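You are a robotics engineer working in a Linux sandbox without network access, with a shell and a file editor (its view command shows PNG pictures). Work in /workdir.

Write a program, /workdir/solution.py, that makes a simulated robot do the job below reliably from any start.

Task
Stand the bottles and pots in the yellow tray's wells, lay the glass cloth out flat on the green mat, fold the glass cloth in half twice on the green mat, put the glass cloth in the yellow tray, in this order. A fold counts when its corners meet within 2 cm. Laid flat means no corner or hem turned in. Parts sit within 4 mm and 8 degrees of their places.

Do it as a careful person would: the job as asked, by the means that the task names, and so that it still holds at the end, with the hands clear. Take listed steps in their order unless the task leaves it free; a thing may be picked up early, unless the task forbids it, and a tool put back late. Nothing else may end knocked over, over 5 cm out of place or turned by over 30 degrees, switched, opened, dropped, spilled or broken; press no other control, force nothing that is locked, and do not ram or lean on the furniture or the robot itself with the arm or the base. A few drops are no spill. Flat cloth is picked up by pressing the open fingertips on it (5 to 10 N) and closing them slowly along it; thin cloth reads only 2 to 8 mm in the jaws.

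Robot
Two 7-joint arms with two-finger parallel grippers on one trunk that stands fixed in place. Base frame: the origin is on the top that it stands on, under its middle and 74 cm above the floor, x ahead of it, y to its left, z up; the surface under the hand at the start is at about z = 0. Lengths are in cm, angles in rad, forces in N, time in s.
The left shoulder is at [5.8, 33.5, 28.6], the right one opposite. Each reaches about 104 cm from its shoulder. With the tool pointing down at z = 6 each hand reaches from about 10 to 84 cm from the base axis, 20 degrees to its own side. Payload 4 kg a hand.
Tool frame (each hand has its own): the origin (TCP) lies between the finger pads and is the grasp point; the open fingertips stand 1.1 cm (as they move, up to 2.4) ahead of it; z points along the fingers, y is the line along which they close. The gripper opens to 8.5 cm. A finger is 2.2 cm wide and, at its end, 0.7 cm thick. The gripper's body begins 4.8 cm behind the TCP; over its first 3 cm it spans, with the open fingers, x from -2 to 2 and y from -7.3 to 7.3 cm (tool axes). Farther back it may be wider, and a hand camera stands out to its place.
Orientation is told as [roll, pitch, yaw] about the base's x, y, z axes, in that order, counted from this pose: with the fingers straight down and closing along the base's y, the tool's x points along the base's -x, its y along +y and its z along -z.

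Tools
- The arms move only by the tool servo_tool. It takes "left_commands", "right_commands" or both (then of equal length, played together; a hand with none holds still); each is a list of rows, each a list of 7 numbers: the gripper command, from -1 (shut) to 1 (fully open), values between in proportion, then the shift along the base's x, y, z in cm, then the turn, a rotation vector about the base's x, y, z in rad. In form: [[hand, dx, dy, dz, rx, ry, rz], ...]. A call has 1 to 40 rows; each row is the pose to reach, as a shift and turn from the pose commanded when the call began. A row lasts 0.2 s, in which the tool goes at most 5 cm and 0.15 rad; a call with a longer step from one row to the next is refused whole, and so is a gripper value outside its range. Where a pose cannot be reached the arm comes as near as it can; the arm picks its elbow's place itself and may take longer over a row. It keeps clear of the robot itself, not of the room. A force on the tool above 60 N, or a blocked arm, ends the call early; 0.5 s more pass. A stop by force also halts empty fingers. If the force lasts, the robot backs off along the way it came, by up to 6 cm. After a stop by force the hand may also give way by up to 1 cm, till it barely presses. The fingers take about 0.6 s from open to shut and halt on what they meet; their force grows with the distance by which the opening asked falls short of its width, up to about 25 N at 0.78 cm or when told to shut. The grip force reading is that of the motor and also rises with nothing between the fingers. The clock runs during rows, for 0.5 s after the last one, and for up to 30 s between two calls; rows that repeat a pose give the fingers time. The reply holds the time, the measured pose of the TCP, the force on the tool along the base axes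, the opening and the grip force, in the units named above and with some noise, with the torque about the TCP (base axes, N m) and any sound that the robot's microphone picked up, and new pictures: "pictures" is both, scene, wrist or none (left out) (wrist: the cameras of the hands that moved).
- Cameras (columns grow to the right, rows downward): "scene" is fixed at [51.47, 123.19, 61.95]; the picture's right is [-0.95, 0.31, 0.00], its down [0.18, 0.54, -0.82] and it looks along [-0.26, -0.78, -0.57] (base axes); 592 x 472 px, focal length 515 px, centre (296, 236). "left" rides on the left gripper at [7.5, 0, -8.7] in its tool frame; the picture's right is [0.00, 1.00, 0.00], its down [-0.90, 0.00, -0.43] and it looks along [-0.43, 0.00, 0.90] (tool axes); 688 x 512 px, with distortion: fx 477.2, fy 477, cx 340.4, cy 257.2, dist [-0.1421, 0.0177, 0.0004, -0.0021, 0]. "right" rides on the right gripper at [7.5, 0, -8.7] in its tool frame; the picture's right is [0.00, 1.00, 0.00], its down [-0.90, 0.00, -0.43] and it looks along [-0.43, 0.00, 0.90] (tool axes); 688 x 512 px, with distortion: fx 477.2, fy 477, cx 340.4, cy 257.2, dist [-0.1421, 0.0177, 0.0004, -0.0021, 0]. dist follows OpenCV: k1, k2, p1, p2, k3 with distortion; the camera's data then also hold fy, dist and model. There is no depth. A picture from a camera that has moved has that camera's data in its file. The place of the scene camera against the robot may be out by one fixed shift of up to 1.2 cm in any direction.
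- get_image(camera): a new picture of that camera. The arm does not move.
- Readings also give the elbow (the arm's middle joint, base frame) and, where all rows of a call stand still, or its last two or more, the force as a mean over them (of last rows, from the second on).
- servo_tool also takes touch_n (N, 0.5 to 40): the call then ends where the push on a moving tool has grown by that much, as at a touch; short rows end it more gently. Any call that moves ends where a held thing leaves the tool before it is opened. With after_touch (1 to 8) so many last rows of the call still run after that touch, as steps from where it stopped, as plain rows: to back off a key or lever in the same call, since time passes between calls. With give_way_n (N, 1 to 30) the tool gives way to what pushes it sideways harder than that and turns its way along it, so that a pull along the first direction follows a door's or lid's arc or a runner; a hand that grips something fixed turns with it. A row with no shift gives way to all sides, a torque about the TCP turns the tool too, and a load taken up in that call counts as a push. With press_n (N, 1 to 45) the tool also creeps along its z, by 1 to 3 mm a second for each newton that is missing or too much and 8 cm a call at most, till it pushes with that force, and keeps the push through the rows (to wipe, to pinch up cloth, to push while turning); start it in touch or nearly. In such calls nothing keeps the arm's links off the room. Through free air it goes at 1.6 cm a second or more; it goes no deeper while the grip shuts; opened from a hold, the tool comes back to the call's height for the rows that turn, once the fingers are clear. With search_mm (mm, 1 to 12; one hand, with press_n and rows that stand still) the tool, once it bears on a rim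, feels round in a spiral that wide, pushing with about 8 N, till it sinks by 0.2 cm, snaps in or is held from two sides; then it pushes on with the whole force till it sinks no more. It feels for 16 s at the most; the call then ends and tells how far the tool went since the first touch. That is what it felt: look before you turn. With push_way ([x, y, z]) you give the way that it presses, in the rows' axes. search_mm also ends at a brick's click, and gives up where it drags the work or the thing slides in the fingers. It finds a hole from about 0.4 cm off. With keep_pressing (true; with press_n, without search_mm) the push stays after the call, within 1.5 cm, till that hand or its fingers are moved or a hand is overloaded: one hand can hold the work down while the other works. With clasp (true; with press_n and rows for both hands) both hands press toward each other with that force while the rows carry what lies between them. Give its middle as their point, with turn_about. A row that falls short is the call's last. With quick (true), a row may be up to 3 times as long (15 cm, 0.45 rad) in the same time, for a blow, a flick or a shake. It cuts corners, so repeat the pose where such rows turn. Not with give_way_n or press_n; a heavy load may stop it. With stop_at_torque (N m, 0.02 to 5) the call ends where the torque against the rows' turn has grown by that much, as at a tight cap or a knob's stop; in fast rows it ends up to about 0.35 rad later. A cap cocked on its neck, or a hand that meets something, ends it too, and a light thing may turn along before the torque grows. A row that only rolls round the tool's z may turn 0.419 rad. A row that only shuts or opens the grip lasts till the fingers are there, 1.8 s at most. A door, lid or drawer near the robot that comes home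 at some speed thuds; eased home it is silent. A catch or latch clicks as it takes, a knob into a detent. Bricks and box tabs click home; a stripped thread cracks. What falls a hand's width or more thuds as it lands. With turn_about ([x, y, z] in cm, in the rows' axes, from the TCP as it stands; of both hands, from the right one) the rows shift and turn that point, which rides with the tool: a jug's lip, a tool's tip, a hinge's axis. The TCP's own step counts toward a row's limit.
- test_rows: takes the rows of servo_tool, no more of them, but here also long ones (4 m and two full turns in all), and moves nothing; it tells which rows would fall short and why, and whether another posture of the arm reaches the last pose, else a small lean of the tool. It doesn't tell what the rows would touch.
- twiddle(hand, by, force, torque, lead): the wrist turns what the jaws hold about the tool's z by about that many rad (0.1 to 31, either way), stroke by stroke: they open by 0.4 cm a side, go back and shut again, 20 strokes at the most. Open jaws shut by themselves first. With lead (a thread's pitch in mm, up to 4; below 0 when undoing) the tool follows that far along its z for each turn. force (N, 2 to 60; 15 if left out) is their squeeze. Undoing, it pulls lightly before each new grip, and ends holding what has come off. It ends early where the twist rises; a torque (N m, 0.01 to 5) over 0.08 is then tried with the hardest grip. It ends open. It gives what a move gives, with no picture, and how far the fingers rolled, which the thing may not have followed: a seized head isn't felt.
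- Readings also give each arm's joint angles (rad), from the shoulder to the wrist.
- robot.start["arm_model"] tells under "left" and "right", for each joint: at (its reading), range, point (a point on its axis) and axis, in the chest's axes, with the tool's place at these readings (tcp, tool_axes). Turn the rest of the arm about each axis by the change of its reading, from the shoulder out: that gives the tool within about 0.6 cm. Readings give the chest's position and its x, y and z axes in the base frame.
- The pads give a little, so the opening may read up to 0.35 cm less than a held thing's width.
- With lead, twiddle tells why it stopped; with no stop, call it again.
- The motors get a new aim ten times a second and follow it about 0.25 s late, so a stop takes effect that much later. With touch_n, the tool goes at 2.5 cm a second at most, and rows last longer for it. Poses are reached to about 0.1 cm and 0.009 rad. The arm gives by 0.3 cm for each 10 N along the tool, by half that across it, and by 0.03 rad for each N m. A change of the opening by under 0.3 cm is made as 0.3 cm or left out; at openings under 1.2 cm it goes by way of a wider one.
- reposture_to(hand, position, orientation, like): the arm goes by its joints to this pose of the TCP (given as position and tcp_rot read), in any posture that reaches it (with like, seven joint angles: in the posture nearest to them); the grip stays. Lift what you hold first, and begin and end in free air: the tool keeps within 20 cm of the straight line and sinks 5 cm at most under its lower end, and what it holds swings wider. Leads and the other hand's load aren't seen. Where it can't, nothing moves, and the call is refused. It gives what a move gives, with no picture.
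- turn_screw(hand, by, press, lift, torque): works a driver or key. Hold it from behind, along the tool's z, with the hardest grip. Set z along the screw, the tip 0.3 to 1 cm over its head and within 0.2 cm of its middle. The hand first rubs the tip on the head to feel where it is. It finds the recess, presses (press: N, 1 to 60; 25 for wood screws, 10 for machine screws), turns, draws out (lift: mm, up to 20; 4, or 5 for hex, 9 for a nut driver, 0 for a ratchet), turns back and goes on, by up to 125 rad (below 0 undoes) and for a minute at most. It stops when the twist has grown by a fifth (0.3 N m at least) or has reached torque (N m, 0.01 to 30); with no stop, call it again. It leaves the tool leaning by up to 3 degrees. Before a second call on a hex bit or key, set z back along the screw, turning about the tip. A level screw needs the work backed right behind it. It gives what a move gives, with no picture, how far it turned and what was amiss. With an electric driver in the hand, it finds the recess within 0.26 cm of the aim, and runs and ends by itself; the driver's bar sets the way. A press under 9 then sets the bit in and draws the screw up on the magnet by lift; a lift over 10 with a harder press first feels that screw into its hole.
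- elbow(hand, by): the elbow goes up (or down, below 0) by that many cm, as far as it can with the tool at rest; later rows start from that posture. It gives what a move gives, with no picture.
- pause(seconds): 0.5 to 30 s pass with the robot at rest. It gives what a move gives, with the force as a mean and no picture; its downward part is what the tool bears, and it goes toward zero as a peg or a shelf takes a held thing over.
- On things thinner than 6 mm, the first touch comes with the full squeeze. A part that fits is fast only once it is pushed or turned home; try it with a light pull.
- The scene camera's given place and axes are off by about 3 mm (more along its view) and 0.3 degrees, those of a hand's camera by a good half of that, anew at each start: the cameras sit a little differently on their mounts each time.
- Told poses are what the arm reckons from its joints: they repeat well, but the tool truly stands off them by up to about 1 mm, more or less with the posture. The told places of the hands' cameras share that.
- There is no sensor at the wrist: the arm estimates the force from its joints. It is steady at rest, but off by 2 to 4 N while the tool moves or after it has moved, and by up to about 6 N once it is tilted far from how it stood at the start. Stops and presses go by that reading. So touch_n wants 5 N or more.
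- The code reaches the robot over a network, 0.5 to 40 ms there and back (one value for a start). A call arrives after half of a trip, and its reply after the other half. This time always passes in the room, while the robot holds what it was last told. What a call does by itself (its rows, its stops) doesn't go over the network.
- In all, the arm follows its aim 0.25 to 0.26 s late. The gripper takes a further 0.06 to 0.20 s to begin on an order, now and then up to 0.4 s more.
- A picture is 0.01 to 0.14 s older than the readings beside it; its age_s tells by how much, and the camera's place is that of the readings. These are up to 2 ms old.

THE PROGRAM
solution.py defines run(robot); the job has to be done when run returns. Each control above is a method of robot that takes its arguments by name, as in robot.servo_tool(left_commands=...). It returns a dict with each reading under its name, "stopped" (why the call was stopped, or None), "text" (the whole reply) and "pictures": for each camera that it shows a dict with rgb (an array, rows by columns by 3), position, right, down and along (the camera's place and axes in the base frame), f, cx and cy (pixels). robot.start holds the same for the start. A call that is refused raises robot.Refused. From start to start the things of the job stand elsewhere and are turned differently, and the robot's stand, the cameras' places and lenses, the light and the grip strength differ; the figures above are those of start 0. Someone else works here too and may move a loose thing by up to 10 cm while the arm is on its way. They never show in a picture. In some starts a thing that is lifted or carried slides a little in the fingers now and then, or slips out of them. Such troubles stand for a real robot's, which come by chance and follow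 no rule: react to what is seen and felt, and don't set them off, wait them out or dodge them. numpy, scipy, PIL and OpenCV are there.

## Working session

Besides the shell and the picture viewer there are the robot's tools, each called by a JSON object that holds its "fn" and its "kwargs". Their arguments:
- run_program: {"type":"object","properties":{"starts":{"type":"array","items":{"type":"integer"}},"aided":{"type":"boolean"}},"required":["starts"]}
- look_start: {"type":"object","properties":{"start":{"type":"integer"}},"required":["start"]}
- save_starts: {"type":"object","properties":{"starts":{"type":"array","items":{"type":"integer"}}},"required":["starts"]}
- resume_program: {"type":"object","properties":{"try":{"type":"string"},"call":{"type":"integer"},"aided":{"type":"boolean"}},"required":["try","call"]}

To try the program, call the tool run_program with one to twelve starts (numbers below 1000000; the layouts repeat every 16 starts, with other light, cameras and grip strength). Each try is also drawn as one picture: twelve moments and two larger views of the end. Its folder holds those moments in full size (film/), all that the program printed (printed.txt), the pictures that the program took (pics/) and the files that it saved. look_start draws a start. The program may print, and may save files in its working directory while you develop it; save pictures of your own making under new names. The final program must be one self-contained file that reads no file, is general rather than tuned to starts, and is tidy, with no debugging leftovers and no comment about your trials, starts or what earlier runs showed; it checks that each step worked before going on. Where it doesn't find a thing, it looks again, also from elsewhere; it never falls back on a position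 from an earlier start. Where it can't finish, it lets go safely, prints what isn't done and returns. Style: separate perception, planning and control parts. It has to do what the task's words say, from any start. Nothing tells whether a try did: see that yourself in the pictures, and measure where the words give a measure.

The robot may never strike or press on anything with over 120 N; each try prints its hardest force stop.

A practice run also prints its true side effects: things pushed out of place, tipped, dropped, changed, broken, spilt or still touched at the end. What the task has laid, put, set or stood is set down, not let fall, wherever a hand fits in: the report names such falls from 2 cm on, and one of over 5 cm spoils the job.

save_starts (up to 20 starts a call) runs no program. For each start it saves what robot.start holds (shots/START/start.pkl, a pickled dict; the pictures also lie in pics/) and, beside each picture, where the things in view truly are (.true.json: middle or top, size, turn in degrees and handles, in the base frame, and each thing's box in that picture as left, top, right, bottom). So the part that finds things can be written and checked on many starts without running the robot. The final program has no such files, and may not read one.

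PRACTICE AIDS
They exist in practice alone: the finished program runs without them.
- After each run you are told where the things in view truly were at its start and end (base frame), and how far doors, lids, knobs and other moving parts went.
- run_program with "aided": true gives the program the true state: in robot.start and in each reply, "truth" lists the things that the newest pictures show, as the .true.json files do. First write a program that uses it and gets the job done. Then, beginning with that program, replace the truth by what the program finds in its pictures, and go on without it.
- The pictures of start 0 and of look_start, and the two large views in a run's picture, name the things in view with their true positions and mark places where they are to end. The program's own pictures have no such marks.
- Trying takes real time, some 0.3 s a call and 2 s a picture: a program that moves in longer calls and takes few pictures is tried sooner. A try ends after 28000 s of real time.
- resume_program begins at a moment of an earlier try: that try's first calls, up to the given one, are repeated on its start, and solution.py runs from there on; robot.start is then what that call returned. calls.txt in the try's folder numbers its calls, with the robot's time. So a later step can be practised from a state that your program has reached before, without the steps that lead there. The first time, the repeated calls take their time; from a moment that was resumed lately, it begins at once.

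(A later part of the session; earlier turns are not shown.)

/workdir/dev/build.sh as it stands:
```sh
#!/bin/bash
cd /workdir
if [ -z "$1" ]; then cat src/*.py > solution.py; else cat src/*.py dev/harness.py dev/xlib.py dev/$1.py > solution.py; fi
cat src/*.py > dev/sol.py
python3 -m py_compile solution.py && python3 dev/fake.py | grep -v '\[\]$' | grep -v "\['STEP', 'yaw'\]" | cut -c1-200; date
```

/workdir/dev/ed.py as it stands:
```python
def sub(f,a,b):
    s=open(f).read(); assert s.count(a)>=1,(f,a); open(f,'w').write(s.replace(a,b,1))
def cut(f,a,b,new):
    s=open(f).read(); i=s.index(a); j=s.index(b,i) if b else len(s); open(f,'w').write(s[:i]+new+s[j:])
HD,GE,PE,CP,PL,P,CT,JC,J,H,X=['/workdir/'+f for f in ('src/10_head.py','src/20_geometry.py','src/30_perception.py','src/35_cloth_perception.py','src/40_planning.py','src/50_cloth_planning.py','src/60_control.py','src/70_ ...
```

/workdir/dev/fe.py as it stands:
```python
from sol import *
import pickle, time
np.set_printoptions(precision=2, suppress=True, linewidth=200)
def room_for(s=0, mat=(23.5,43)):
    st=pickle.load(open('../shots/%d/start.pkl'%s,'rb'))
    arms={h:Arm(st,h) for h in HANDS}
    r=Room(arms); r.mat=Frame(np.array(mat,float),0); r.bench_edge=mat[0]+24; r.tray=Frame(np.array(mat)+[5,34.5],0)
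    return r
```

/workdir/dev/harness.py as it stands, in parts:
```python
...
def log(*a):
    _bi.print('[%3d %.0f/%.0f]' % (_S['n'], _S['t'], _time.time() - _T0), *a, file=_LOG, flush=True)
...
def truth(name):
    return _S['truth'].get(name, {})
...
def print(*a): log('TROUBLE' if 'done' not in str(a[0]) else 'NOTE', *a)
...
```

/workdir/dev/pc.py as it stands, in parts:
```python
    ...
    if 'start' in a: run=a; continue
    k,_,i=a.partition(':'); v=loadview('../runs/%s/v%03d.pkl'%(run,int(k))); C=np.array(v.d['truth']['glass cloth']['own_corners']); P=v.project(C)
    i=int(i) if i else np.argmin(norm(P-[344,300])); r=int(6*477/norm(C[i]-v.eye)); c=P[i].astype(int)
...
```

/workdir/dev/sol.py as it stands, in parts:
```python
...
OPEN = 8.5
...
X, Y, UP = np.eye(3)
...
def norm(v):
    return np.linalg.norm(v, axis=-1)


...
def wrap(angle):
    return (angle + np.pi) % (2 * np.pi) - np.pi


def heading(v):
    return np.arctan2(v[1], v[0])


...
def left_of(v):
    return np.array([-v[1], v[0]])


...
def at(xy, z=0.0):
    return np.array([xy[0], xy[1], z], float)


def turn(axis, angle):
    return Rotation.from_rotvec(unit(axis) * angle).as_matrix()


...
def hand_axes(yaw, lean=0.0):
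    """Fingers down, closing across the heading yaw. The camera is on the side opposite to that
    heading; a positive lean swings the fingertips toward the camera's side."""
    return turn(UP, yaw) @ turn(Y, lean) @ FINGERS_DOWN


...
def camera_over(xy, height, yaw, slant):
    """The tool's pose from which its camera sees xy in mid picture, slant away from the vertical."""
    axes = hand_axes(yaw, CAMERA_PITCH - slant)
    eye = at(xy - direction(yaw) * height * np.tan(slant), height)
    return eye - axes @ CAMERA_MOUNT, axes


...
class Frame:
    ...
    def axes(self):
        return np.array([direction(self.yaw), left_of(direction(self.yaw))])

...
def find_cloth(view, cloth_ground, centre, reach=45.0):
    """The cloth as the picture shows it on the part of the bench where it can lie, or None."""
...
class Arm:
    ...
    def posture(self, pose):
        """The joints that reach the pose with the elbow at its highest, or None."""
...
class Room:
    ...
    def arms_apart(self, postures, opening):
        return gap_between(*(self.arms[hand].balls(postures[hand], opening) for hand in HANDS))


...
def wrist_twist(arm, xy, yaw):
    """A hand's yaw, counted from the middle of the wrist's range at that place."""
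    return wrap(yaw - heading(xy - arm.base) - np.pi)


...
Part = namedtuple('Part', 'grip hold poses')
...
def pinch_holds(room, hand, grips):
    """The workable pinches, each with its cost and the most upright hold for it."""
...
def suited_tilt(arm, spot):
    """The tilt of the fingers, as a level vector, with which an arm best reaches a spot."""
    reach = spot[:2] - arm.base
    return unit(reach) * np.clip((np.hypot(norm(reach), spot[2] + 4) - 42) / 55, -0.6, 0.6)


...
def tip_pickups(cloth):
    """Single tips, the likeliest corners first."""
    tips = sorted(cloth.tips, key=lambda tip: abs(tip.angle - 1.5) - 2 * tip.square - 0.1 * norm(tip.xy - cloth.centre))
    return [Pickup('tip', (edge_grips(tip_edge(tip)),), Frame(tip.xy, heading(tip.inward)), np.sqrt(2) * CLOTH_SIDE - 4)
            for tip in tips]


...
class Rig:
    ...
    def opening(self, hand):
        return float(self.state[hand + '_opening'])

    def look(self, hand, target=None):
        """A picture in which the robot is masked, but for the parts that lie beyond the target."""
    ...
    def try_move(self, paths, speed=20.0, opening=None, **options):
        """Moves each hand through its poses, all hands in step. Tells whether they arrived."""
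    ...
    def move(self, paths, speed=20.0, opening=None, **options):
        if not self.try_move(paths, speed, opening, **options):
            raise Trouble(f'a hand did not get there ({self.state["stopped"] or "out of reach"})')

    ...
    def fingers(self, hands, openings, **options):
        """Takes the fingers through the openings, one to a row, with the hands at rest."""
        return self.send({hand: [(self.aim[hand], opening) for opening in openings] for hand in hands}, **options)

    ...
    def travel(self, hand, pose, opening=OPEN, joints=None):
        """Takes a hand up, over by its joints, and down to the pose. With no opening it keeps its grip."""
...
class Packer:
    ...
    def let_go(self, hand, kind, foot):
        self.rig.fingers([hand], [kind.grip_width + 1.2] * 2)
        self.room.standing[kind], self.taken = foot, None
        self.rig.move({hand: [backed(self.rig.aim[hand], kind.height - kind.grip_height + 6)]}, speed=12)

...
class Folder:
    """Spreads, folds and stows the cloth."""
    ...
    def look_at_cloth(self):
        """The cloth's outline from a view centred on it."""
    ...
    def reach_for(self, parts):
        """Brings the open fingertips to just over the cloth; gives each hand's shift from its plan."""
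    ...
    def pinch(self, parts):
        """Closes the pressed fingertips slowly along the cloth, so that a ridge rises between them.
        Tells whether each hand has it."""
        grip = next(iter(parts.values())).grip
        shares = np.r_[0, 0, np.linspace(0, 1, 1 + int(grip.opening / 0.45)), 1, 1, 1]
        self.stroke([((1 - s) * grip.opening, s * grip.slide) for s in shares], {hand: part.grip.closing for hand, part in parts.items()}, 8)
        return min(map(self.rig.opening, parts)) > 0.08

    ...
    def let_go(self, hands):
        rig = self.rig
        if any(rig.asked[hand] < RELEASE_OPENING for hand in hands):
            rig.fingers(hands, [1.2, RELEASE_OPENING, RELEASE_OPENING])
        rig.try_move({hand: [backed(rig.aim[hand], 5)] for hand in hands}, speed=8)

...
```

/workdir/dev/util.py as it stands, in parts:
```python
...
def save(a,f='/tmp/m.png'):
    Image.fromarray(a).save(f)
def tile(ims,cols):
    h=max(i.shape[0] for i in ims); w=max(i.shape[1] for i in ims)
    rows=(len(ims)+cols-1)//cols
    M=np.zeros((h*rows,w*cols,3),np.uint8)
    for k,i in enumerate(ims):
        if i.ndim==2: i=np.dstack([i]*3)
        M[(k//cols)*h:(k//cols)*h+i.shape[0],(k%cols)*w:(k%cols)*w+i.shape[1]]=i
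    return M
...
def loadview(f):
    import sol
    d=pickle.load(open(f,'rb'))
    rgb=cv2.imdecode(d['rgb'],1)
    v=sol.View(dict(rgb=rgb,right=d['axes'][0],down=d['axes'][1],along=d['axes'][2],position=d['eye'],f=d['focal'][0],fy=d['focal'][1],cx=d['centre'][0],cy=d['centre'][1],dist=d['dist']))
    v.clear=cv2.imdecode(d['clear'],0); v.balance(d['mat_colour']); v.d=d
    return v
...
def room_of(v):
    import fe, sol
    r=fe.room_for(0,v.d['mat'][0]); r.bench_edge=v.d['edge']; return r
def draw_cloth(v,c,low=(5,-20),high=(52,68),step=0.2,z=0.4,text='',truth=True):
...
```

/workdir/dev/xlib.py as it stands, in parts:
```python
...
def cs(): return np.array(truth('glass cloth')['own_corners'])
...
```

```bash
cd /workdir/dev; cat > x21.py <<'EOF'
def glance(self, tag):
    rig = self.rig; v = rig.look('right'); c = cs(); p = rig.pose('left')[0]
    log('SNAP', 'v%d' % _S['k'], tag, '%.2f' % rig.opening('left'), truth('glass cloth').get('lies_open'), ' '.join('(%.1f,%.1f,%.1f)' % tuple(q) for q in c - at(p)))
def exp(self):
    rig, room = self.rig, self.room
    self.n = getattr(self, 'n', 0) + 1
    cloth = self.look_at_cloth(); C = cs()[:, :2]
    found = None
    for p in sorted(tip_pickups(cloth), key=lambda p: round(norm(C - p.source.origin).min() / 1.5) + 0.01 * norm(p.source.origin - [30, 36]) * -1):
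        o = sorted(pinch_holds(room, 'left', p.grips[0]), key=lambda o: o[0])
        if o: break
    _, grip, hold = o[0]
    parts = {'left': Part(grip, hold, [])}
    self.reach_for(parts)
    if not self.pinch(parts): self.let_go(['left']); return False
    x = room.bench_edge - 17; y0 = room.mat.origin[1] - 50
    q, a = rig.aim['left']; arm = rig.arms['left']
    hang = np.array([x, y0])
    def yaw_now(): return heading(-rig.aim['left'][1][:2, 0])
    rig.move({'left': [(q + 3 * UP, a), (at(0.5 * (q[:2] + cloth.centre), 22), a)]}, 14)
    tw = wrist_twist(arm, rig.aim['left'][0][:2], hold.yaw)
    def pose(y, z, yaw): return at((x, y), z + 2.4), turn(at(-left_of(t)), norm(t)) @ hand_axes(yaw) if (t := 0.7 * suited_tilt(arm, at((x, y), z))) is not None else None
    base = lambda y: heading(np.array([x, y]) - arm.base) + np.pi
    mid = base(y0 + 20)
    now = mid + np.clip(tw, -2.4, 2.4)
    rig.move({'left': [pose(y0 + 15, 36, 0.5 * wrap(now - hold.yaw) + hold.yaw), pose(y0, 42, now)]}, 14)
    rig.travel('right', camera_over(np.array([x + 2, y0 + 17]), 52, np.pi / 2, 0.68), OPEN)
    yaw0 = hold.yaw + (-np.pi / 2 - heading(grip.closing))
    yaws = sorted(((mid + wrap(yaw0 + k * np.pi / 3 - mid), k) for k in range(6)), key=lambda t: t[0] * np.sign(mid - now))
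    for yaw, k in yaws:
        if abs(yaw - mid) > 2.65: continue
        for descent in ('roll', 'drag'):
            rig.try_move({'left': [pose(y0, 42, s) for s in np.linspace(now, yaw, 4)[1:]]}, 20); now = yaw
            rig.fingers(['left'], [0] * 3)
            steps = [(0.5, 38), (3, 35), (34, 4), (38, 2)] if descent == 'roll' else [(1, 40), (9, 37), (14, 34), (43, 3.5), (46, 2)]
            if not rig.try_move({'left': [pose(y0 + d, z, yaw) for d, z in steps]}, 14) or rig.opening('left') < 0.08: self.let_go(['left']); return False
            glance(self, 'g%d-t%d-%s' % (self.n, k * 60, descent))
            rig.try_move({'left': [pose(y0 + 20, 26, yaw), pose(y0, 42, yaw)]}, 22)
    rig.try_move({'left': [pose(y0, 42, s) for s in np.linspace(now, mid + np.clip(wrap(yaw0 - mid), -2.6, 2.6), 4)[1:]]}, 20); yaw = mid + np.clip(wrap(yaw0 - mid), -2.6, 2.6)
    rig.try_move({'left': [pose(y0 + d, z, yaw) for d, z in [(1, 40), (9, 37), (14, 34), (43, 3.5), (46, 1.2)]]}, 14)
    self.let_go(['left']); self.expected = np.array([x, y0 + 25])
    return False
exp.__qualname__ = 'Folder.advance'
Folder.advance = exp
CLOTH_TRIES = 3
EOF
python3 - <<'EOF'
from ed import *
sub('x21.py',"    def pose(y, z, yaw): return at((x, y), z + 2.4), turn(at(-left_of(t)), norm(t)) @ hand_axes(yaw) if (t := 0.7 * suited_tilt(arm, at((x, y), z))) is not None else None\n","""    def pose(y, z, yaw):
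        t = 0.8 * suited_tilt(arm, at((x, y), z)); axes = turn(at(-left_of(t)), norm(t)) @ hand_axes(yaw)
        return at((x, y), z) - 2.4 * axes[:, 2], axes
""")
EOF
./build.sh x21; python3 - <<'EOF'
from fe import *
r=room_for(0); arm=r.arms['left']; x=30.5;y0=-7
def pose(y, z, yaw):
    t = 0.8 * suited_tilt(arm, at((x, y), z)); axes = turn(at(-left_of(t)), norm(t)) @ hand_axes(yaw)
    return at((x, y), z) - 2.4 * axes[:, 2], axes
mid=heading(np.array([x,y0+20])-arm.base)+np.pi
jr=r.arms['right'].posture(camera_over(np.array([x + 2, y0 + 17]), 52, np.pi / 2, 0.68)); print(jr, camera_over(np.array([x + 2, y0 + 17]), 52, np.pi / 2, 0.68)[0])
for tw in (-2.6,-1,0,1,2.6):
  for y,z in ((y0,42),(y0+46,2)):
    j=arm.posture(pose(y,z,mid+tw)); print(tw,y,j, j is not None and r.arms_apart(dict(left=j,right=jr),8))
EOF
```

```text
unused: ['aimed', 'begin', 'both', 'do_cloth', 'drag', 'filmed', 'level_axes', 'rel', 'scene', 'shake', 'side_camera', 'slerp', 'swivel', 'tb', 'tips_at', 'variant', 'watcher', 'yaw_now']
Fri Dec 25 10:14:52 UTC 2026
[ 0.11 -0.1   0.    1.52 -0.24  1.7  -1.71] [ 32.5  -22.73  45.29]
-2.6 -7 [ 1.02  0.1   0.    1.37 -0.    1.32  2.27] 7.7695148430825824
-2.6 39 [-0.24  0.57  0.    2.24  0.    0.57 -2.76] 50.80491207260102
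-1 -7 [ 1.02  0.1   0.    1.37 -0.    1.32  0.67] 5.1143177117156515
-1 39 [-0.24  0.57  0.    2.24  0.    0.57  1.93] 50.806861632450406
0 -7 [ 1.02  0.1   0.    1.37 -0.    1.32 -0.33] 7.033997044518321
0 39 [-0.24  0.57  0.    2.24  0.    0.57  0.93] 50.808646953841674
1 -7 [ 1.02  0.1   0.    1.37 -0.    1.32 -1.33] 7.50302089008264
1 39 [-0.24  0.57  0.    2.24  0.    0.57 -0.07] 50.80889058789105
2.6 -7 [ 1.02  0.1   0.    1.37 -0.    1.32 -2.93] 8.055121847866694
2.6 39 [-0.24  0.57  0.    2.24  0.    0.57 -1.67] 50.8061551674798
```

```bash
cd /workdir/dev; sed -i 's/mid = base(y0 + 20)/mid = base(y0 + 20) + 0.15/; s/> 2.65/> 2.35/; s/-2.6, 2.6/-2.3, 2.3/g; s/-2.4, 2.4/-2.3, 2.3/' x21.py; python3 - <<'EOF'
from fe import *
r=room_for(0); arm=r.arms['left']; x=30.5;y0=-7
def pose(y, z, yaw):
    t = 0.8 * suited_tilt(arm, at((x, y), z)); axes = turn(at(-left_of(t)), norm(t)) @ hand_axes(yaw)
    return at((x, y), z) - 2.4 * axes[:, 2], axes
mid=heading(np.array([x,y0+20])-arm.base)+np.pi+0.15
for tw in (-2.35,0,2.35):
  for y,z in ((y0,42),(y0+46,2)):
    j=arm.posture(pose(y,z,mid+tw)); print(tw,y,j)
EOF
./build.sh x21
```

```text
-2.35 -7 [ 1.02  0.1   0.    1.37 -0.    1.32  1.87]
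-2.35 39 None
0 -7 [ 1.02  0.1   0.    1.37 -0.    1.32 -0.48]
0 39 [-0.24  0.57  0.    2.24  0.    0.57  0.78]
2.35 -7 [ 1.02  0.1   0.    1.37 -0.    1.32 -2.83]
2.35 39 [-0.24  0.57  0.    2.24  0.    0.57 -1.57]
unused: ['aimed', 'begin', 'both', 'do_cloth', 'drag', 'filmed', 'level_axes', 'rel', 'scene', 'shake', 'side_camera', 'slerp', 'swivel', 'tb', 'tips_at', 'variant', 'watcher', 'yaw_now']
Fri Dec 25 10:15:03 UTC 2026
```

```bash
cd /workdir/dev; sed -i 's/mid = base(y0 + 20) + 0.15/mid = base(y0 + 20) + 0.28/; s/> 2.35/> 2.3/' x21.py; ./build.sh x21
```

```text
unused: ['aimed', 'begin', 'both', 'do_cloth', 'drag', 'filmed', 'level_axes', 'rel', 'scene', 'shake', 'side_camera', 'slerp', 'swivel', 'tb', 'tips_at', 'variant', 'watcher', 'yaw_now']
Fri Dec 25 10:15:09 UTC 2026
```

{"fn": "run_program", "kwargs": {"starts": [1,2,3,4,6,7,9,12], "aided": true}}

```text
start 1: the program ran to its end; ended at 702 s after 329 calls; force stops 0; side effects: none; picture: runs/053_start1/film.png
truly, at the start (base frame, cm): resin bottle middle [14.8, 6.8, 4.1], turned -178.0 degrees; hardener bottle middle [5.7, 73.2, 3.3], turned -74.0 degrees; pigment pot middle [15.4, 0.3, 2.1], turned -79.0 degrees; gel coat pot middle [3.6, 65.6, 2.4], turned -173.0 degrees; glass cloth middle [33.6, 1.9, 2.0], its own corners [[30.5, -3.0, 1.8], [30.4, 8.2, 1.0], [27.1, 5.4, 2.8], [44.3, -7.6, 0.2]], 25% lying open; green mat top [23.5, 38.0, 0.3], turned -90.0 degrees; yellow tray top [32.1, 72.5, 0.4], turned -90.0 degrees; yellow tray middle [28.5, 72.5, 1.2], turned 90.0 degrees; shackle pack middle [28.5, -20.0, 0.8], turned 5.0 degrees
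truly, at the end (base frame, cm): resin bottle middle [17.6, 65.1, 4.5], turned -27.0 degrees; hardener bottle middle [17.9, 70.0, 3.7], turned -88.0 degrees; pigment pot middle [18.1, 74.4, 2.5], turned 77.0 degrees; gel coat pot middle [18.5, 80.3, 2.8], turned 172.0 degrees; glass cloth middle [32.1, 19.1, 1.1], its own corners [[18.3, 16.9, 0.1], [28.6, 36.3, 0.6], [34.2, 23.0, 0.4], [39.6, 3.3, 0.1]], 59% lying open; green mat top [23.5, 38.0, 0.3], turned -90.0 degrees; yellow tray top [32.4, 72.1, 0.4], turned -93.0 degrees; yellow tray middle [28.8, 72.3, 1.2], turned 87.0 degrees
truly, parts that move: brown mailer right outer wall turns from 90 (shut) to 0 (open) degrees: -0 at the start, -0 to -0 on the way, -0 at the end; brown mailer right wall top turns from 90 (shut) to 0 (open) degrees: 0 at the start, 0 to 0 on the way, 0 at the end; brown mailer right inner wall turns from 90 (shut) to 0 (open) degrees: 0 at the start, 0 to 0 on the way, 0 at the end; brown mailer right back ear turns from 90 (shut) to 0 (open) degrees: 0 at the start, 0 to 0 on the way, 0 at the end; brown mailer right lid wing turns from 90 (shut) to 0 (open) degrees: 0 at the start, 0 to 0 on the way, 0 at the end; brown mailer lid turns from 90 (shut) to 0 (open) degrees: -0 at the start, -0 to -0 on the way, -0 at the end; brown mailer tuck flap turns from 90 (shut) to 0 (open) degrees: -0 at the start, -0 to -0 on the way, -0 at the end; brown mailer right front ear turns from 90 (shut) to 0 (open) degrees: -0 at the start, -0 to -0 on the way, -0 at the end

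start 2: the program ran to its end; ended at 644 s after 300 calls; force stops 0; side effects: none; picture: runs/053_start2/film.png
truly, at the start (base frame, cm): resin bottle middle [13.8, 9.3, 4.1], turned -88.0 degrees; hardener bottle middle [3.1, 69.5, 3.3], turned -111.0 degrees; pigment pot middle [7.8, 8.1, 2.1], turned -157.0 degrees; gel coat pot middle [1.6, 77.3, 2.4], turned -120.0 degrees; glass cloth middle [27.0, 3.9, 1.7], its own corners [[19.3, 1.9, 2.7], [23.3, 13.7, 0.3], [24.7, 9.7, 1.8], [35.5, -8.6, 0.1]], 29% lying open; green mat top [23.5, 43.0, 0.3], turned -90.0 degrees; yellow tray top [32.1, 77.5, 0.4], turned -90.0 degrees; shackle pack middle [28.5, -15.0, 0.8], turned 5.0 degrees; brown mailer right inner wall middle [32.0, -26.6, 0.2], turned to 0.0 degrees (shut 90.0, open 0.0); yellow tray middle [28.5, 77.5, 1.2], turned 90.0 degrees; brown mailer right wall top middle [32.0, -30.0, 0.2], turned to 0.0 degrees (shut 90.0, open 0.0)
truly, at the end (base frame, cm): resin bottle middle [18.1, 69.6, 4.5], turned 1.0 degrees; hardener bottle middle [18.1, 74.6, 3.7], turned -126.0 degrees; pigment pot middle [18.2, 79.0, 2.5], turned -82.0 degrees; gel coat pot middle [18.2, 84.8, 2.8], turned -136.0 degrees; glass cloth middle [28.8, 23.5, 1.7], its own corners [[30.1, 38.6, 1.6], [24.0, 21.2, 0.1], [27.7, 10.6, 2.2], [28.0, 18.5, 0.1]], 27% lying open; green mat top [23.5, 43.0, 0.3], turned -90.0 degrees; yellow tray top [32.5, 77.4, 0.4], turned -90.0 degrees; yellow tray middle [28.9, 77.4, 1.2], turned 90.0 degrees; repair kit leaflet middle [-11.2, 49.7, 13.3], turned 93.0 degrees
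truly, parts that move: brown mailer right inner wall turns from 90 (shut) to 0 (open) degrees: 0 at the start, 0 to 0 on the way, 0 at the end; brown mailer right wall top turns from 90 (shut) to 0 (open) degrees: 0 at the start, 0 to 0 on the way, 0 at the end; brown mailer right front ear turns from 90 (shut) to 0 (open) degrees: -0 at the start, -0 to -0 on the way, -0 at the end; brown mailer right outer wall turns from 90 (shut) to 0 (open) degrees: -0 at the start, -0 to -0 on the way, -0 at the end; brown mailer front wall turns from 90 (shut) to 0 (open) degrees: 0 at the start, 0 to 0 on the way, 0 at the end; brown mailer right back ear turns from 90 (shut) to 0 (open) degrees: 0 at the start, 0 to 0 on the way, 0 at the end; brown mailer back wall turns from 90 (shut) to 0 (open) degrees: -0 at the start, -0 to -0 on the way, -0 at the end; brown mailer left front ear turns from 90 (shut) to 0 (open) degrees: -0 at the start, -0 to -0 on the way, -0 at the end

start 3: the program ran to its end; ended at 553 s after 253 calls; force stops 0; side effects: none; picture: runs/053_start3/film.png
truly, at the start (base frame, cm): resin bottle middle [8.4, 17.4, 4.1], turned 27.0 degrees; hardener bottle middle [8.4, 80.3, 3.3], turned -158.0 degrees; pigment pot middle [7.2, 8.8, 2.1], turned -90.0 degrees; gel coat pot middle [6.5, 71.9, 2.4], turned 96.0 degrees; glass cloth middle [32.7, 0.8, 1.8], its own corners [[25.9, -3.9, 0.1], [28.5, 6.7, 1.3], [24.4, 4.7, 2.7], [43.7, -3.9, 0.1]], 29% lying open; yellow tray top [32.1, 77.5, 0.4], turned -90.0 degrees; shackle pack middle [28.5, -15.0, 0.8], turned 5.0 degrees; yellow tray middle [28.5, 77.5, 1.2], turned 90.0 degrees; brown mailer right inner wall middle [32.0, -26.6, 0.2], turned to 0.0 degrees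 (shut 90.0, open 0.0)
truly, at the end (base frame, cm): resin bottle middle [17.3, 70.2, 4.5], turned 174.0 degrees; hardener bottle middle [17.7, 75.2, 3.7], turned -176.0 degrees; pigment pot middle [18.0, 79.6, 2.5], turned -16.0 degrees; gel coat pot middle [18.3, 85.5, 2.8], turned 81.0 degrees; glass cloth middle [28.6, 23.9, 1.6], its own corners [[28.7, 21.8, 0.7], [29.5, 41.6, 0.5], [40.3, 18.0, 0.7], [25.8, 11.0, 1.2]], 47% lying open; green mat top [23.5, 43.0, 0.3], turned -90.0 degrees; yellow tray top [32.2, 77.0, 0.4], turned -94.0 degrees; brown mailer front wall middle [40.5, -46.0, 0.2], turned to 0.0 degrees (shut 90.0, open 0.0); brown mailer middle [32.0, -46.0, 0.2], turned 90.0 degrees; brown mailer right front ear middle [40.4, -34.6, 0.2], turned to -0.0 degrees (shut 90.0, open 0.0); brown mailer left front ear middle [40.4, -57.4, 0.2], turned to -0.0 degrees (shut 90.0, open 0.0); brown mailer right outer wall middle [32.0, -33.5, 0.2], turned to -0.0 degrees (shut 90.0, open 0.0); brown mailer back wall middle [23.4, -46.0, 0.2], turned to -0.0 degrees (shut 90.0, open 0.0); brown mailer left outer wall middle [32.0, -58.5, 0.2], turned to -0.0 degrees (shut 90.0, open 0.0); brown mailer right wall top middle [32.0, -30.0, 0.2], turned to 0.0 degrees (shut 90.0, open 0.0); brown mailer right back ear middle [23.6, -34.6, 0.2], turned to 0.0 degrees (shut 90.0, open 0.0)
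truly, parts that move: brown mailer right inner wall turns from 90 (shut) to 0 (open) degrees: 0 at the start, 0 to 0 on the way, 0 at the end; brown mailer right front ear turns from 90 (shut) to 0 (open) degrees: -0 at the start, -0 to -0 on the way, -0 at the end; brown mailer front wall turns from 90 (shut) to 0 (open) degrees: 0 at the start, 0 to 0 on the way, 0 at the end; brown mailer back wall turns from 90 (shut) to 0 (open) degrees: -0 at the start, -0 to -0 on the way, -0 at the end; brown mailer right lid wing turns from 90 (shut) to 0 (open) degrees: 0 at the start, 0 to 0 on the way, 0 at the end; brown mailer left front ear turns from 90 (shut) to 0 (open) degrees: -0 at the start, -0 to -0 on the way, -0 at the end; brown mailer left outer wall turns from 90 (shut) to 0 (open) degrees: -0 at the start, -0 to -0 on the way, -0 at the end; brown mailer lid turns from 90 (shut) to 0 (open) degrees: -0 at the start, -0 to -0 on the way, -0 at the end

start 4: the program ran to its end; ended at 668 s after 306 calls; force stops 0; side effects: none; picture: runs/053_start4/film.png
truly, at the start (base frame, cm): resin bottle middle [20.3, 8.0, 4.1], turned -17.0 degrees; hardener bottle middle [9.9, 84.8, 3.3], turned 24.0 degrees; pigment pot middle [14.9, 17.2, 2.1], turned -111.0 degrees; gel coat pot middle [1.2, 88.1, 2.4], turned 87.0 degrees; glass cloth middle [31.0, 4.6, 1.5], its own corners [[25.4, -1.8, 1.3], [23.1, 9.2, 0.1], [27.2, 10.6, 0.8], [48.0, -1.9, 0.0]], 41% lying open; green mat top [23.5, 43.0, 0.3], turned -90.0 degrees; yellow tray top [32.1, 77.5, 0.4], turned -90.0 degrees; shackle pack middle [28.5, -15.0, 0.8], turned 5.0 degrees; yellow tray middle [28.5, 77.5, 1.2], turned 90.0 degrees; brown mailer right inner wall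 middle [32.0, -26.6, 0.2], turned to 0.0 degrees (shut 90.0, open 0.0)
truly, at the end (base frame, cm): resin bottle middle [17.7, 69.6, 4.5], turned 115.0 degrees; hardener bottle middle [17.9, 74.5, 3.7], turned 65.0 degrees; pigment pot middle [18.2, 79.0, 2.5], turned 38.0 degrees; gel coat pot middle [18.4, 84.7, 2.8], turned 71.0 degrees; glass cloth middle [31.9, 28.8, 1.4], its own corners [[38.9, 11.9, 0.1], [24.6, 30.2, 0.4], [30.2, 44.1, 1.2], [38.0, 21.4, 0.2]], 32% lying open; green mat top [23.5, 43.0, 0.3], turned -90.0 degrees; yellow tray top [32.4, 76.7, 0.4], turned -93.0 degrees; yellow tray middle [28.8, 76.9, 1.2], turned 87.0 degrees; repair kit leaflet middle [-10.5, 49.5, 13.3], turned 88.0 degrees
truly, parts that move: brown mailer right inner wall turns from 90 (shut) to 0 (open) degrees: 0 at the start, 0 to 0 on the way, 0 at the end; brown mailer right front ear turns from 90 (shut) to 0 (open) degrees: -0 at the start, -0 to -0 on the way, -0 at the end; brown mailer right outer wall turns from 90 (shut) to 0 (open) degrees: -0 at the start, -0 to -0 on the way, -0 at the end; brown mailer front wall turns from 90 (shut) to 0 (open) degrees: 0 at the start, 0 to 0 on the way, 0 at the end; brown mailer right back ear turns from 90 (shut) to 0 (open) degrees: 0 at the start, 0 to 0 on the way, 0 at the end; brown mailer back wall turns from 90 (shut) to 0 (open) degrees: -0 at the start, -0 to -0 on the way, -0 at the end; brown mailer left front ear turns from 90 (shut) to 0 (open) degrees: -0 at the start, -0 to -0 on the way, -0 at the end; brown mailer left outer wall turns from 90 (shut) to 0 (open) degrees: -0 at the start, -0 to -0 on the way, -0 at the end

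start 6: the program ran to its end; ended at 647 s after 296 calls; force stops 0; side effects: none; picture: runs/053_start6/film.png
truly, at the start (base frame, cm): resin bottle middle [7.4, 14.0, 4.1], turned 112.0 degrees; hardener bottle middle [6.4, 67.8, 3.3], turned 112.0 degrees; pigment pot middle [17.8, 3.7, 2.1], turned 85.0 degrees; gel coat pot middle [1.9, 78.7, 2.4], turned -9.0 degrees; glass cloth middle [33.0, 5.2, 1.7], its own corners [[26.0, 0.7, 1.6], [27.7, 9.6, 0.1], [26.6, 16.2, 1.0], [47.1, -1.3, 0.1]], 34% lying open; green mat top [23.5, 43.0, 0.3], turned -90.0 degrees; yellow tray top [32.1, 77.5, 0.4], turned -90.0 degrees; shackle pack middle [28.5, -15.0, 0.8], turned 5.0 degrees; brown mailer right inner wall middle [32.0, -26.6, 0.2], turned to 0.0 degrees (shut 90.0, open 0.0)
truly, at the end (base frame, cm): resin bottle middle [17.7, 69.8, 4.5], turned -98.0 degrees; hardener bottle middle [17.7, 74.6, 3.7], turned 97.0 degrees; pigment pot middle [17.7, 79.1, 2.5], turned -125.0 degrees; gel coat pot middle [17.8, 84.9, 2.8], turned -24.0 degrees; glass cloth middle [32.9, 23.2, 1.3], its own corners [[31.8, 40.3, 0.6], [32.7, 23.0, 0.4], [24.4, 10.9, 0.1], [30.0, 12.0, 3.6]], 31% lying open; green mat top [23.5, 43.0, 0.3], turned -90.0 degrees; yellow tray top [32.1, 77.5, 0.4], turned -90.0 degrees; yellow tray middle [28.5, 77.5, 1.2], turned 90.0 degrees; repair kit leaflet middle [-12.1, 47.9, 13.3], turned 87.0 degrees
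truly, parts that move: brown mailer right inner wall turns from 90 (shut) to 0 (open) degrees: 0 at the start, 0 to 0 on the way, 0 at the end; brown mailer right front ear turns from 90 (shut) to 0 (open) degrees: -0 at the start, -0 to -0 on the way, -0 at the end; brown mailer right outer wall turns from 90 (shut) to 0 (open) degrees: -0 at the start, -0 to -0 on the way, -0 at the end; brown mailer front wall turns from 90 (shut) to 0 (open) degrees: 0 at the start, 0 to 0 on the way, 0 at the end; brown mailer right back ear turns from 90 (shut) to 0 (open) degrees: 0 at the start, 0 to 0 on the way, 0 at the end; brown mailer right lid wing turns from 90 (shut) to 0 (open) degrees: 0 at the start, 0 to 0 on the way, 0 at the end; brown mailer lid turns from 90 (shut) to 0 (open) degrees: -0 at the start, -0 to -0 on the way, -0 at the end; brown mailer right wall top turns from 90 (shut) to 0 (open) degrees: 0 at the start, 0 to 0 on the way, 0 at the end

start 7: the program ran to its end; ended at 548 s after 259 calls; force stops 0; side effects: none; picture: runs/053_start7/film.png
truly, at the start (base frame, cm): resin bottle middle [16.3, 11.8, 4.1], turned 59.0 degrees; hardener bottle middle [5.5, 68.1, 3.3], turned -22.0 degrees; pigment pot middle [8.4, 2.5, 2.1], turned -38.0 degrees; gel coat pot middle [-1.5, 75.0, 2.4], turned -126.0 degrees; glass cloth middle [33.0, 1.9, 1.8], its own corners [[32.6, -4.1, 0.1], [29.8, 8.6, 0.1], [30.3, 13.4, 4.7], [41.3, -9.7, 0.1]], 26% lying open; green mat top [23.5, 43.0, 0.3], turned -90.0 degrees; yellow tray top [32.1, 77.5, 0.4], turned -90.0 degrees; shackle pack middle [28.5, -15.0, 0.8], turned 5.0 degrees; brown mailer right inner wall middle [32.0, -26.6, 0.2], turned to 0.0 degrees (shut 90.0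, open 0.0); yellow tray middle [28.5, 77.5, 1.2], turned 90.0 degrees
truly, at the end (base frame, cm): resin bottle middle [17.7, 69.5, 4.5], turned -166.0 degrees; hardener bottle middle [17.7, 74.5, 3.7], turned -36.0 degrees; pigment pot middle [17.6, 78.9, 2.5], turned 22.0 degrees; gel coat pot middle [17.7, 84.8, 2.8], turned -156.0 degrees; glass cloth middle [33.1, 24.8, 1.3], its own corners [[30.4, 16.8, 2.0], [31.8, 38.4, 0.4], [17.0, 23.4, 0.4], [37.2, 8.9, 3.3]], 50% lying open; green mat top [23.5, 43.0, 0.3], turned -90.0 degrees; yellow tray top [32.1, 77.4, 0.4], turned -90.0 degrees
truly, parts that move: brown mailer right inner wall turns from 90 (shut) to 0 (open) degrees: 0 at the start, 0 to 0 on the way, 0 at the end; brown mailer right front ear turns from 90 (shut) to 0 (open) degrees: -0 at the start, -0 to -0 on the way, -0 at the end; brown mailer right outer wall turns from 90 (shut) to 0 (open) degrees: -0 at the start, -0 to -0 on the way, -0 at the end; brown mailer front wall turns from 90 (shut) to 0 (open) degrees: 0 at the start, 0 to 0 on the way, 0 at the end; brown mailer right lid wing turns from 90 (shut) to 0 (open) degrees: 0 at the start, 0 to 0 on the way, 0 at the end; brown mailer left front ear turns from 90 (shut) to 0 (open) degrees: -0 at the start, -0 to -0 on the way, -0 at the end; brown mailer left outer wall turns from 90 (shut) to 0 (open) degrees: -0 at the start, -0 to -0 on the way, -0 at the end; brown mailer left inner wall turns from 90 (shut) to 0 (open) degrees: 0 at the start, 0 to 0 on the way, 0 at the end

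start 9: the program ran to its end; ended at 692 s after 304 calls; force stops 0; side effects: none; picture: runs/053_start9/film.png
truly, at the start (base frame, cm): resin bottle middle [19.7, 11.0, 4.1], turned 160.0 degrees; hardener bottle middle [4.2, 72.3, 3.3], turned -115.0 degrees; pigment pot middle [13.6, 3.0, 2.1], turned 119.0 degrees; gel coat pot middle [-2.3, 85.7, 2.4], turned -148.0 degrees; glass cloth middle [31.0, 3.0, 2.1], its own corners [[28.8, -0.8, 1.7], [27.5, 9.9, 0.1], [23.3, 6.0, 2.4], [41.3, -3.6, 0.1]], 23% lying open; green mat top [23.5, 43.0, 0.3], turned -90.0 degrees; yellow tray top [32.1, 77.5, 0.4], turned -90.0 degrees; yellow tray middle [28.5, 77.5, 1.2], turned 90.0 degrees; shackle pack middle [28.5, -15.0, 0.8], turned 5.0 degrees; brown mailer right inner wall middle [32.0, -26.6, 0.2], turned to 0.0 degrees (shut 90.0, open 0.0)
truly, at the end (base frame, cm): resin bottle middle [17.6, 69.9, 4.5], turned -69.0 degrees; hardener bottle middle [17.9, 74.8, 3.7], turned -134.0 degrees; pigment pot middle [18.2, 79.3, 2.5], turned -64.0 degrees; gel coat pot middle [18.4, 85.0, 2.8], turned -179.0 degrees; glass cloth middle [31.5, 22.2, 1.4], its own corners [[31.2, 14.1, 2.1], [29.1, 41.0, 0.4], [29.3, 16.8, 0.2], [32.3, 10.6, 0.1]], 43% lying open; green mat top [23.5, 43.0, 0.3], turned -90.0 degrees; yellow tray top [32.4, 76.8, 0.4], turned -93.0 degrees; yellow tray middle [28.8, 77.0, 1.2], turned 87.0 degrees; repair kit leaflet middle [-10.1, 48.0, 13.3], turned 88.0 degrees
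truly, parts that move: brown mailer right inner wall turns from 90 (shut) to 0 (open) degrees: 0 at the start, 0 to 0 on the way, 0 at the end; brown mailer right front ear turns from 90 (shut) to 0 (open) degrees: -0 at the start, -0 to -0 on the way, -0 at the end; brown mailer right wall top turns from 90 (shut) to 0 (open) degrees: 0 at the start, 0 to 0 on the way, 0 at the end; brown mailer right outer wall turns from 90 (shut) to 0 (open) degrees: -0 at the start, -0 to -0 on the way, -0 at the end; brown mailer front wall turns from 90 (shut) to 0 (open) degrees: 0 at the start, 0 to 0 on the way, 0 at the end; brown mailer back wall turns from 90 (shut) to 0 (open) degrees: -0 at the start, -0 to -0 on the way, -0 at the end; brown mailer left front ear turns from 90 (shut) to 0 (open) degrees: -0 at the start, -0 to -0 on the way, -0 at the end; brown mailer left outer wall turns from 90 (shut) to 0 (open) degrees: -0 at the start, -0 to -0 on the way, -0 at the end

start 12: the program ran to its end; ended at 657 s after 297 calls; force stops 0; side effects: none; picture: runs/053_start12/film.png
truly, at the start (base frame, cm): resin bottle middle [16.7, 8.4, 4.1], turned 112.0 degrees; hardener bottle middle [10.3, 73.5, 3.3], turned -110.0 degrees; pigment pot middle [9.0, 11.5, 2.1], turned 106.0 degrees; gel coat pot middle [2.8, 74.5, 2.4], turned -83.0 degrees; glass cloth middle [31.7, 8.0, 1.9], its own corners [[23.5, 3.8, 0.2], [27.6, 13.9, 2.0], [26.4, 14.2, 1.0], [42.6, -0.2, 0.1]], 29% lying open; green mat top [23.5, 43.0, 0.3], turned -90.0 degrees; yellow tray top [32.1, 77.5, 0.4], turned -90.0 degrees; shackle pack middle [28.5, -15.0, 0.8], turned 5.0 degrees; yellow tray middle [28.5, 77.5, 1.2], turned 90.0 degrees; brown mailer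 right inner wall middle [32.0, -26.6, 0.2], turned to 0.0 degrees (shut 90.0, open 0.0)
truly, at the end (base frame, cm): resin bottle middle [18.0, 69.7, 4.5], turned -116.0 degrees; hardener bottle middle [18.1, 74.6, 3.7], turned -50.0 degrees; pigment pot middle [18.1, 79.1, 2.5], turned -150.0 degrees; gel coat pot middle [18.1, 84.9, 2.8], turned -97.0 degrees; glass cloth middle [33.0, 28.4, 1.7], its own corners [[18.0, 22.4, 1.9], [29.5, 40.8, 1.0], [28.6, 29.9, 0.4], [40.4, 19.7, 0.3]], 43% lying open; green mat top [23.5, 43.0, 0.3], turned -90.0 degrees; yellow tray top [32.4, 77.5, 0.4], turned -90.0 degrees; yellow tray middle [28.8, 77.5, 1.2], turned 90.0 degrees; repair kit leaflet middle [-12.8, 46.1, 13.3], turned 89.0 degrees
truly, parts that move: brown mailer right inner wall turns from 90 (shut) to 0 (open) degrees: 0 at the start, 0 to 0 on the way, 0 at the end; brown mailer right front ear turns from 90 (shut) to 0 (open) degrees: -0 at the start, -0 to -0 on the way, -0 at the end; brown mailer right wall top turns from 90 (shut) to 0 (open) degrees: 0 at the start, 0 to 0 on the way, 0 at the end; brown mailer right outer wall turns from 90 (shut) to 0 (open) degrees: -0 at the start, -0 to -0 on the way, -0 at the end; brown mailer back wall turns from 90 (shut) to 0 (open) degrees: -0 at the start, -0 to -0 on the way, -0 at the end; brown mailer right lid wing turns from 90 (shut) to 0 (open) degrees: 0 at the start, 0 to 0 on the way, 0 at the end; brown mailer lid turns from 90 (shut) to 0 (open) degrees: -0 at the start, -0 to -0 on the way, -0 at the end; brown mailer left lid wing turns from 90 (shut) to 0 (open) degrees: 0 at the start, 0 to 0 on the way, 0 at the end
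```

```bash
cd /workdir/dev; cat > tw.py <<'EOF'
from util import *
from fe import *
import sys,re
ims=[]; stats={}
for run in sorted(glob.glob('/workdir/runs/'+sys.argv[1])):
    rows={}
    for k,g,t,d in re.findall(r"SNAP v(\d+) g(\d)-t(\d+)-(\w+)",open(run+'/log.txt').read()):
        v=loadview(run+'/v%03d.pkl'%int(k)); T=v.d['truth']['glass cloth']; C=np.array(T['own_corners']); p=v.d['poses']['left'][0]
        room=room_of(v); c=find_cloth(v,room.cloth_ground,np.array([30,p[1]-20]))
        a=np.argmin(norm(C-p)); held=norm(C[a]-p)
        sq=[int(np.argmin(norm(C[:,:2]-t_.xy))-a)%4 for t_ in c.corners if norm(C[:,:2]-t_.xy).min()<1.6] if c else []
        side=any(s in (1,3) for s in sq)
        stats.setdefault((int(t),d),[]).append((T['lies_open'],side,2 in sq,side and 2 in sq,held))
        im=draw_cloth(v,c,(12,p[1]-44),(50,p[1]+4),0.25,text='%s g%s %s%s'%(run.split('start')[1],g,t,d[0]))
        rows[(g,int(t),d)]=im
    for g in '123':
        if any(k[0]==g for k in rows): ims+=[rows.get((g,t,d),np.zeros((4,4,3),np.uint8)) for d in sys.argv[2].split(',') for t in range(0,360,60)]
for k in sorted(stats): print(k,len(stats[k]),np.mean(stats[k],0))
n=int(sys.argv[3]); save(tile(ims[n*72:(n+1)*72],6*len(sys.argv[2].split(','))))
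EOF
python3 tw.py '053_*' roll,drag 0
```

```text
(60, 'drag') 21 [0.35 0.05 0.1  0.   3.83]
(60, 'roll') 21 [0.34 0.1  0.   0.   3.85]
(120, 'drag') 22 [0.34 0.05 0.05 0.   3.78]
(120, 'roll') 22 [0.33 0.05 0.05 0.   3.59]
(180, 'drag') 22 [0.39 0.14 0.05 0.   3.69]
(180, 'roll') 22 [0.4  0.23 0.05 0.   3.7 ]
(240, 'drag') 22 [0.38 0.18 0.05 0.   3.62]
(240, 'roll') 22 [0.38 0.23 0.14 0.05 3.56]
```

View /tmp/m.png

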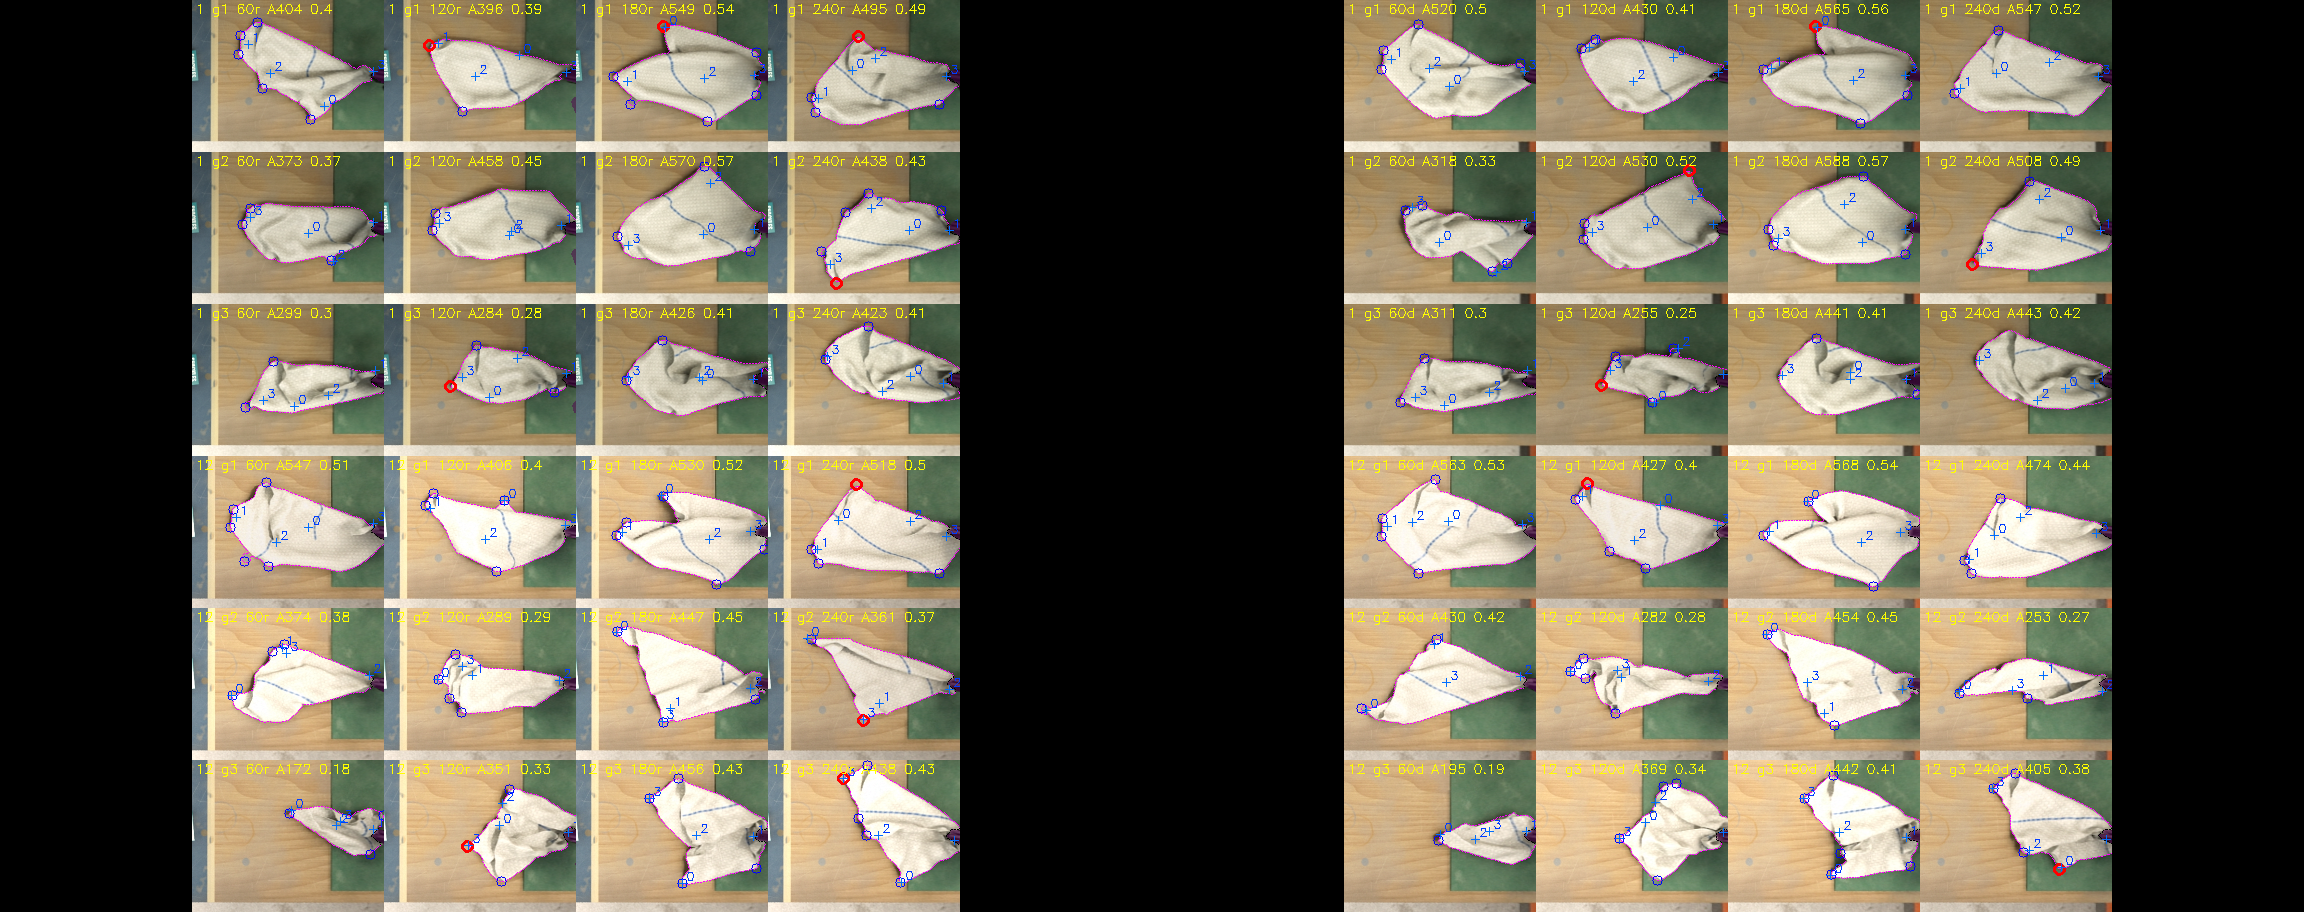

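```bash
cd /workdir/dev; cat > ba.py <<'EOF'
"""ba.py cols run:v ... : before/after of lays, from above, with pinches"""
from util import *
from fe import *
import sys
args=sys.argv[2:]; sys.argv=['',*{a.split(':')[0] for a in args}]
from tab import rows
ims=[]
for a in args:
    run,k=a.split(':')
    for r,p,act,c in rows:
        if r==run and (k=='*' or k==act['name'] or k==str(p['v'])):
            for s in (p,c):
                v=loadview('../runs/%s/v%03d.pkl'%(run,s['v'])); room=room_of(v); m=np.array(v.d['truth']['glass cloth']['centre'][:2]); cl=find_cloth(v,room.cloth_ground,m)
                m=(cl.points.min(0)+cl.points.max(0))/2
                im=draw_cloth(v,cl,m-21,m+21,0.2,text='%s v%d'%(run.split('start')[1],s['v']))[:208,:208].copy()
                if s is p:
                    for xy in act['xy']: cv2.circle(im,tuple(int(x) for x in ((xy-m+21)/0.2)[::-1]),7,(0,160,0),2)
                    cv2.putText(im,act['name']+' '+'/'.join('%.2f'%x for x in act['pinch']),(3,203),0,0.45,(255,255,0),1)
                ims.append(im)
save(tile(ims,8))
EOF
python3 ba.py 8 039_start8:29 039_start10:47 039_start7:62 039_start3:39 039_start6:28 039_start0:46 039_start6:48 039_start2:51 039_start9:32 039_start8:34 039_start7:30 039_start2:31 039_start9:26 039_start11:27 039_start3:46 039_start7:67 039_start10:35 039_start5:32 039_start9:29 039_start1:40
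```

```text
(no output)
```

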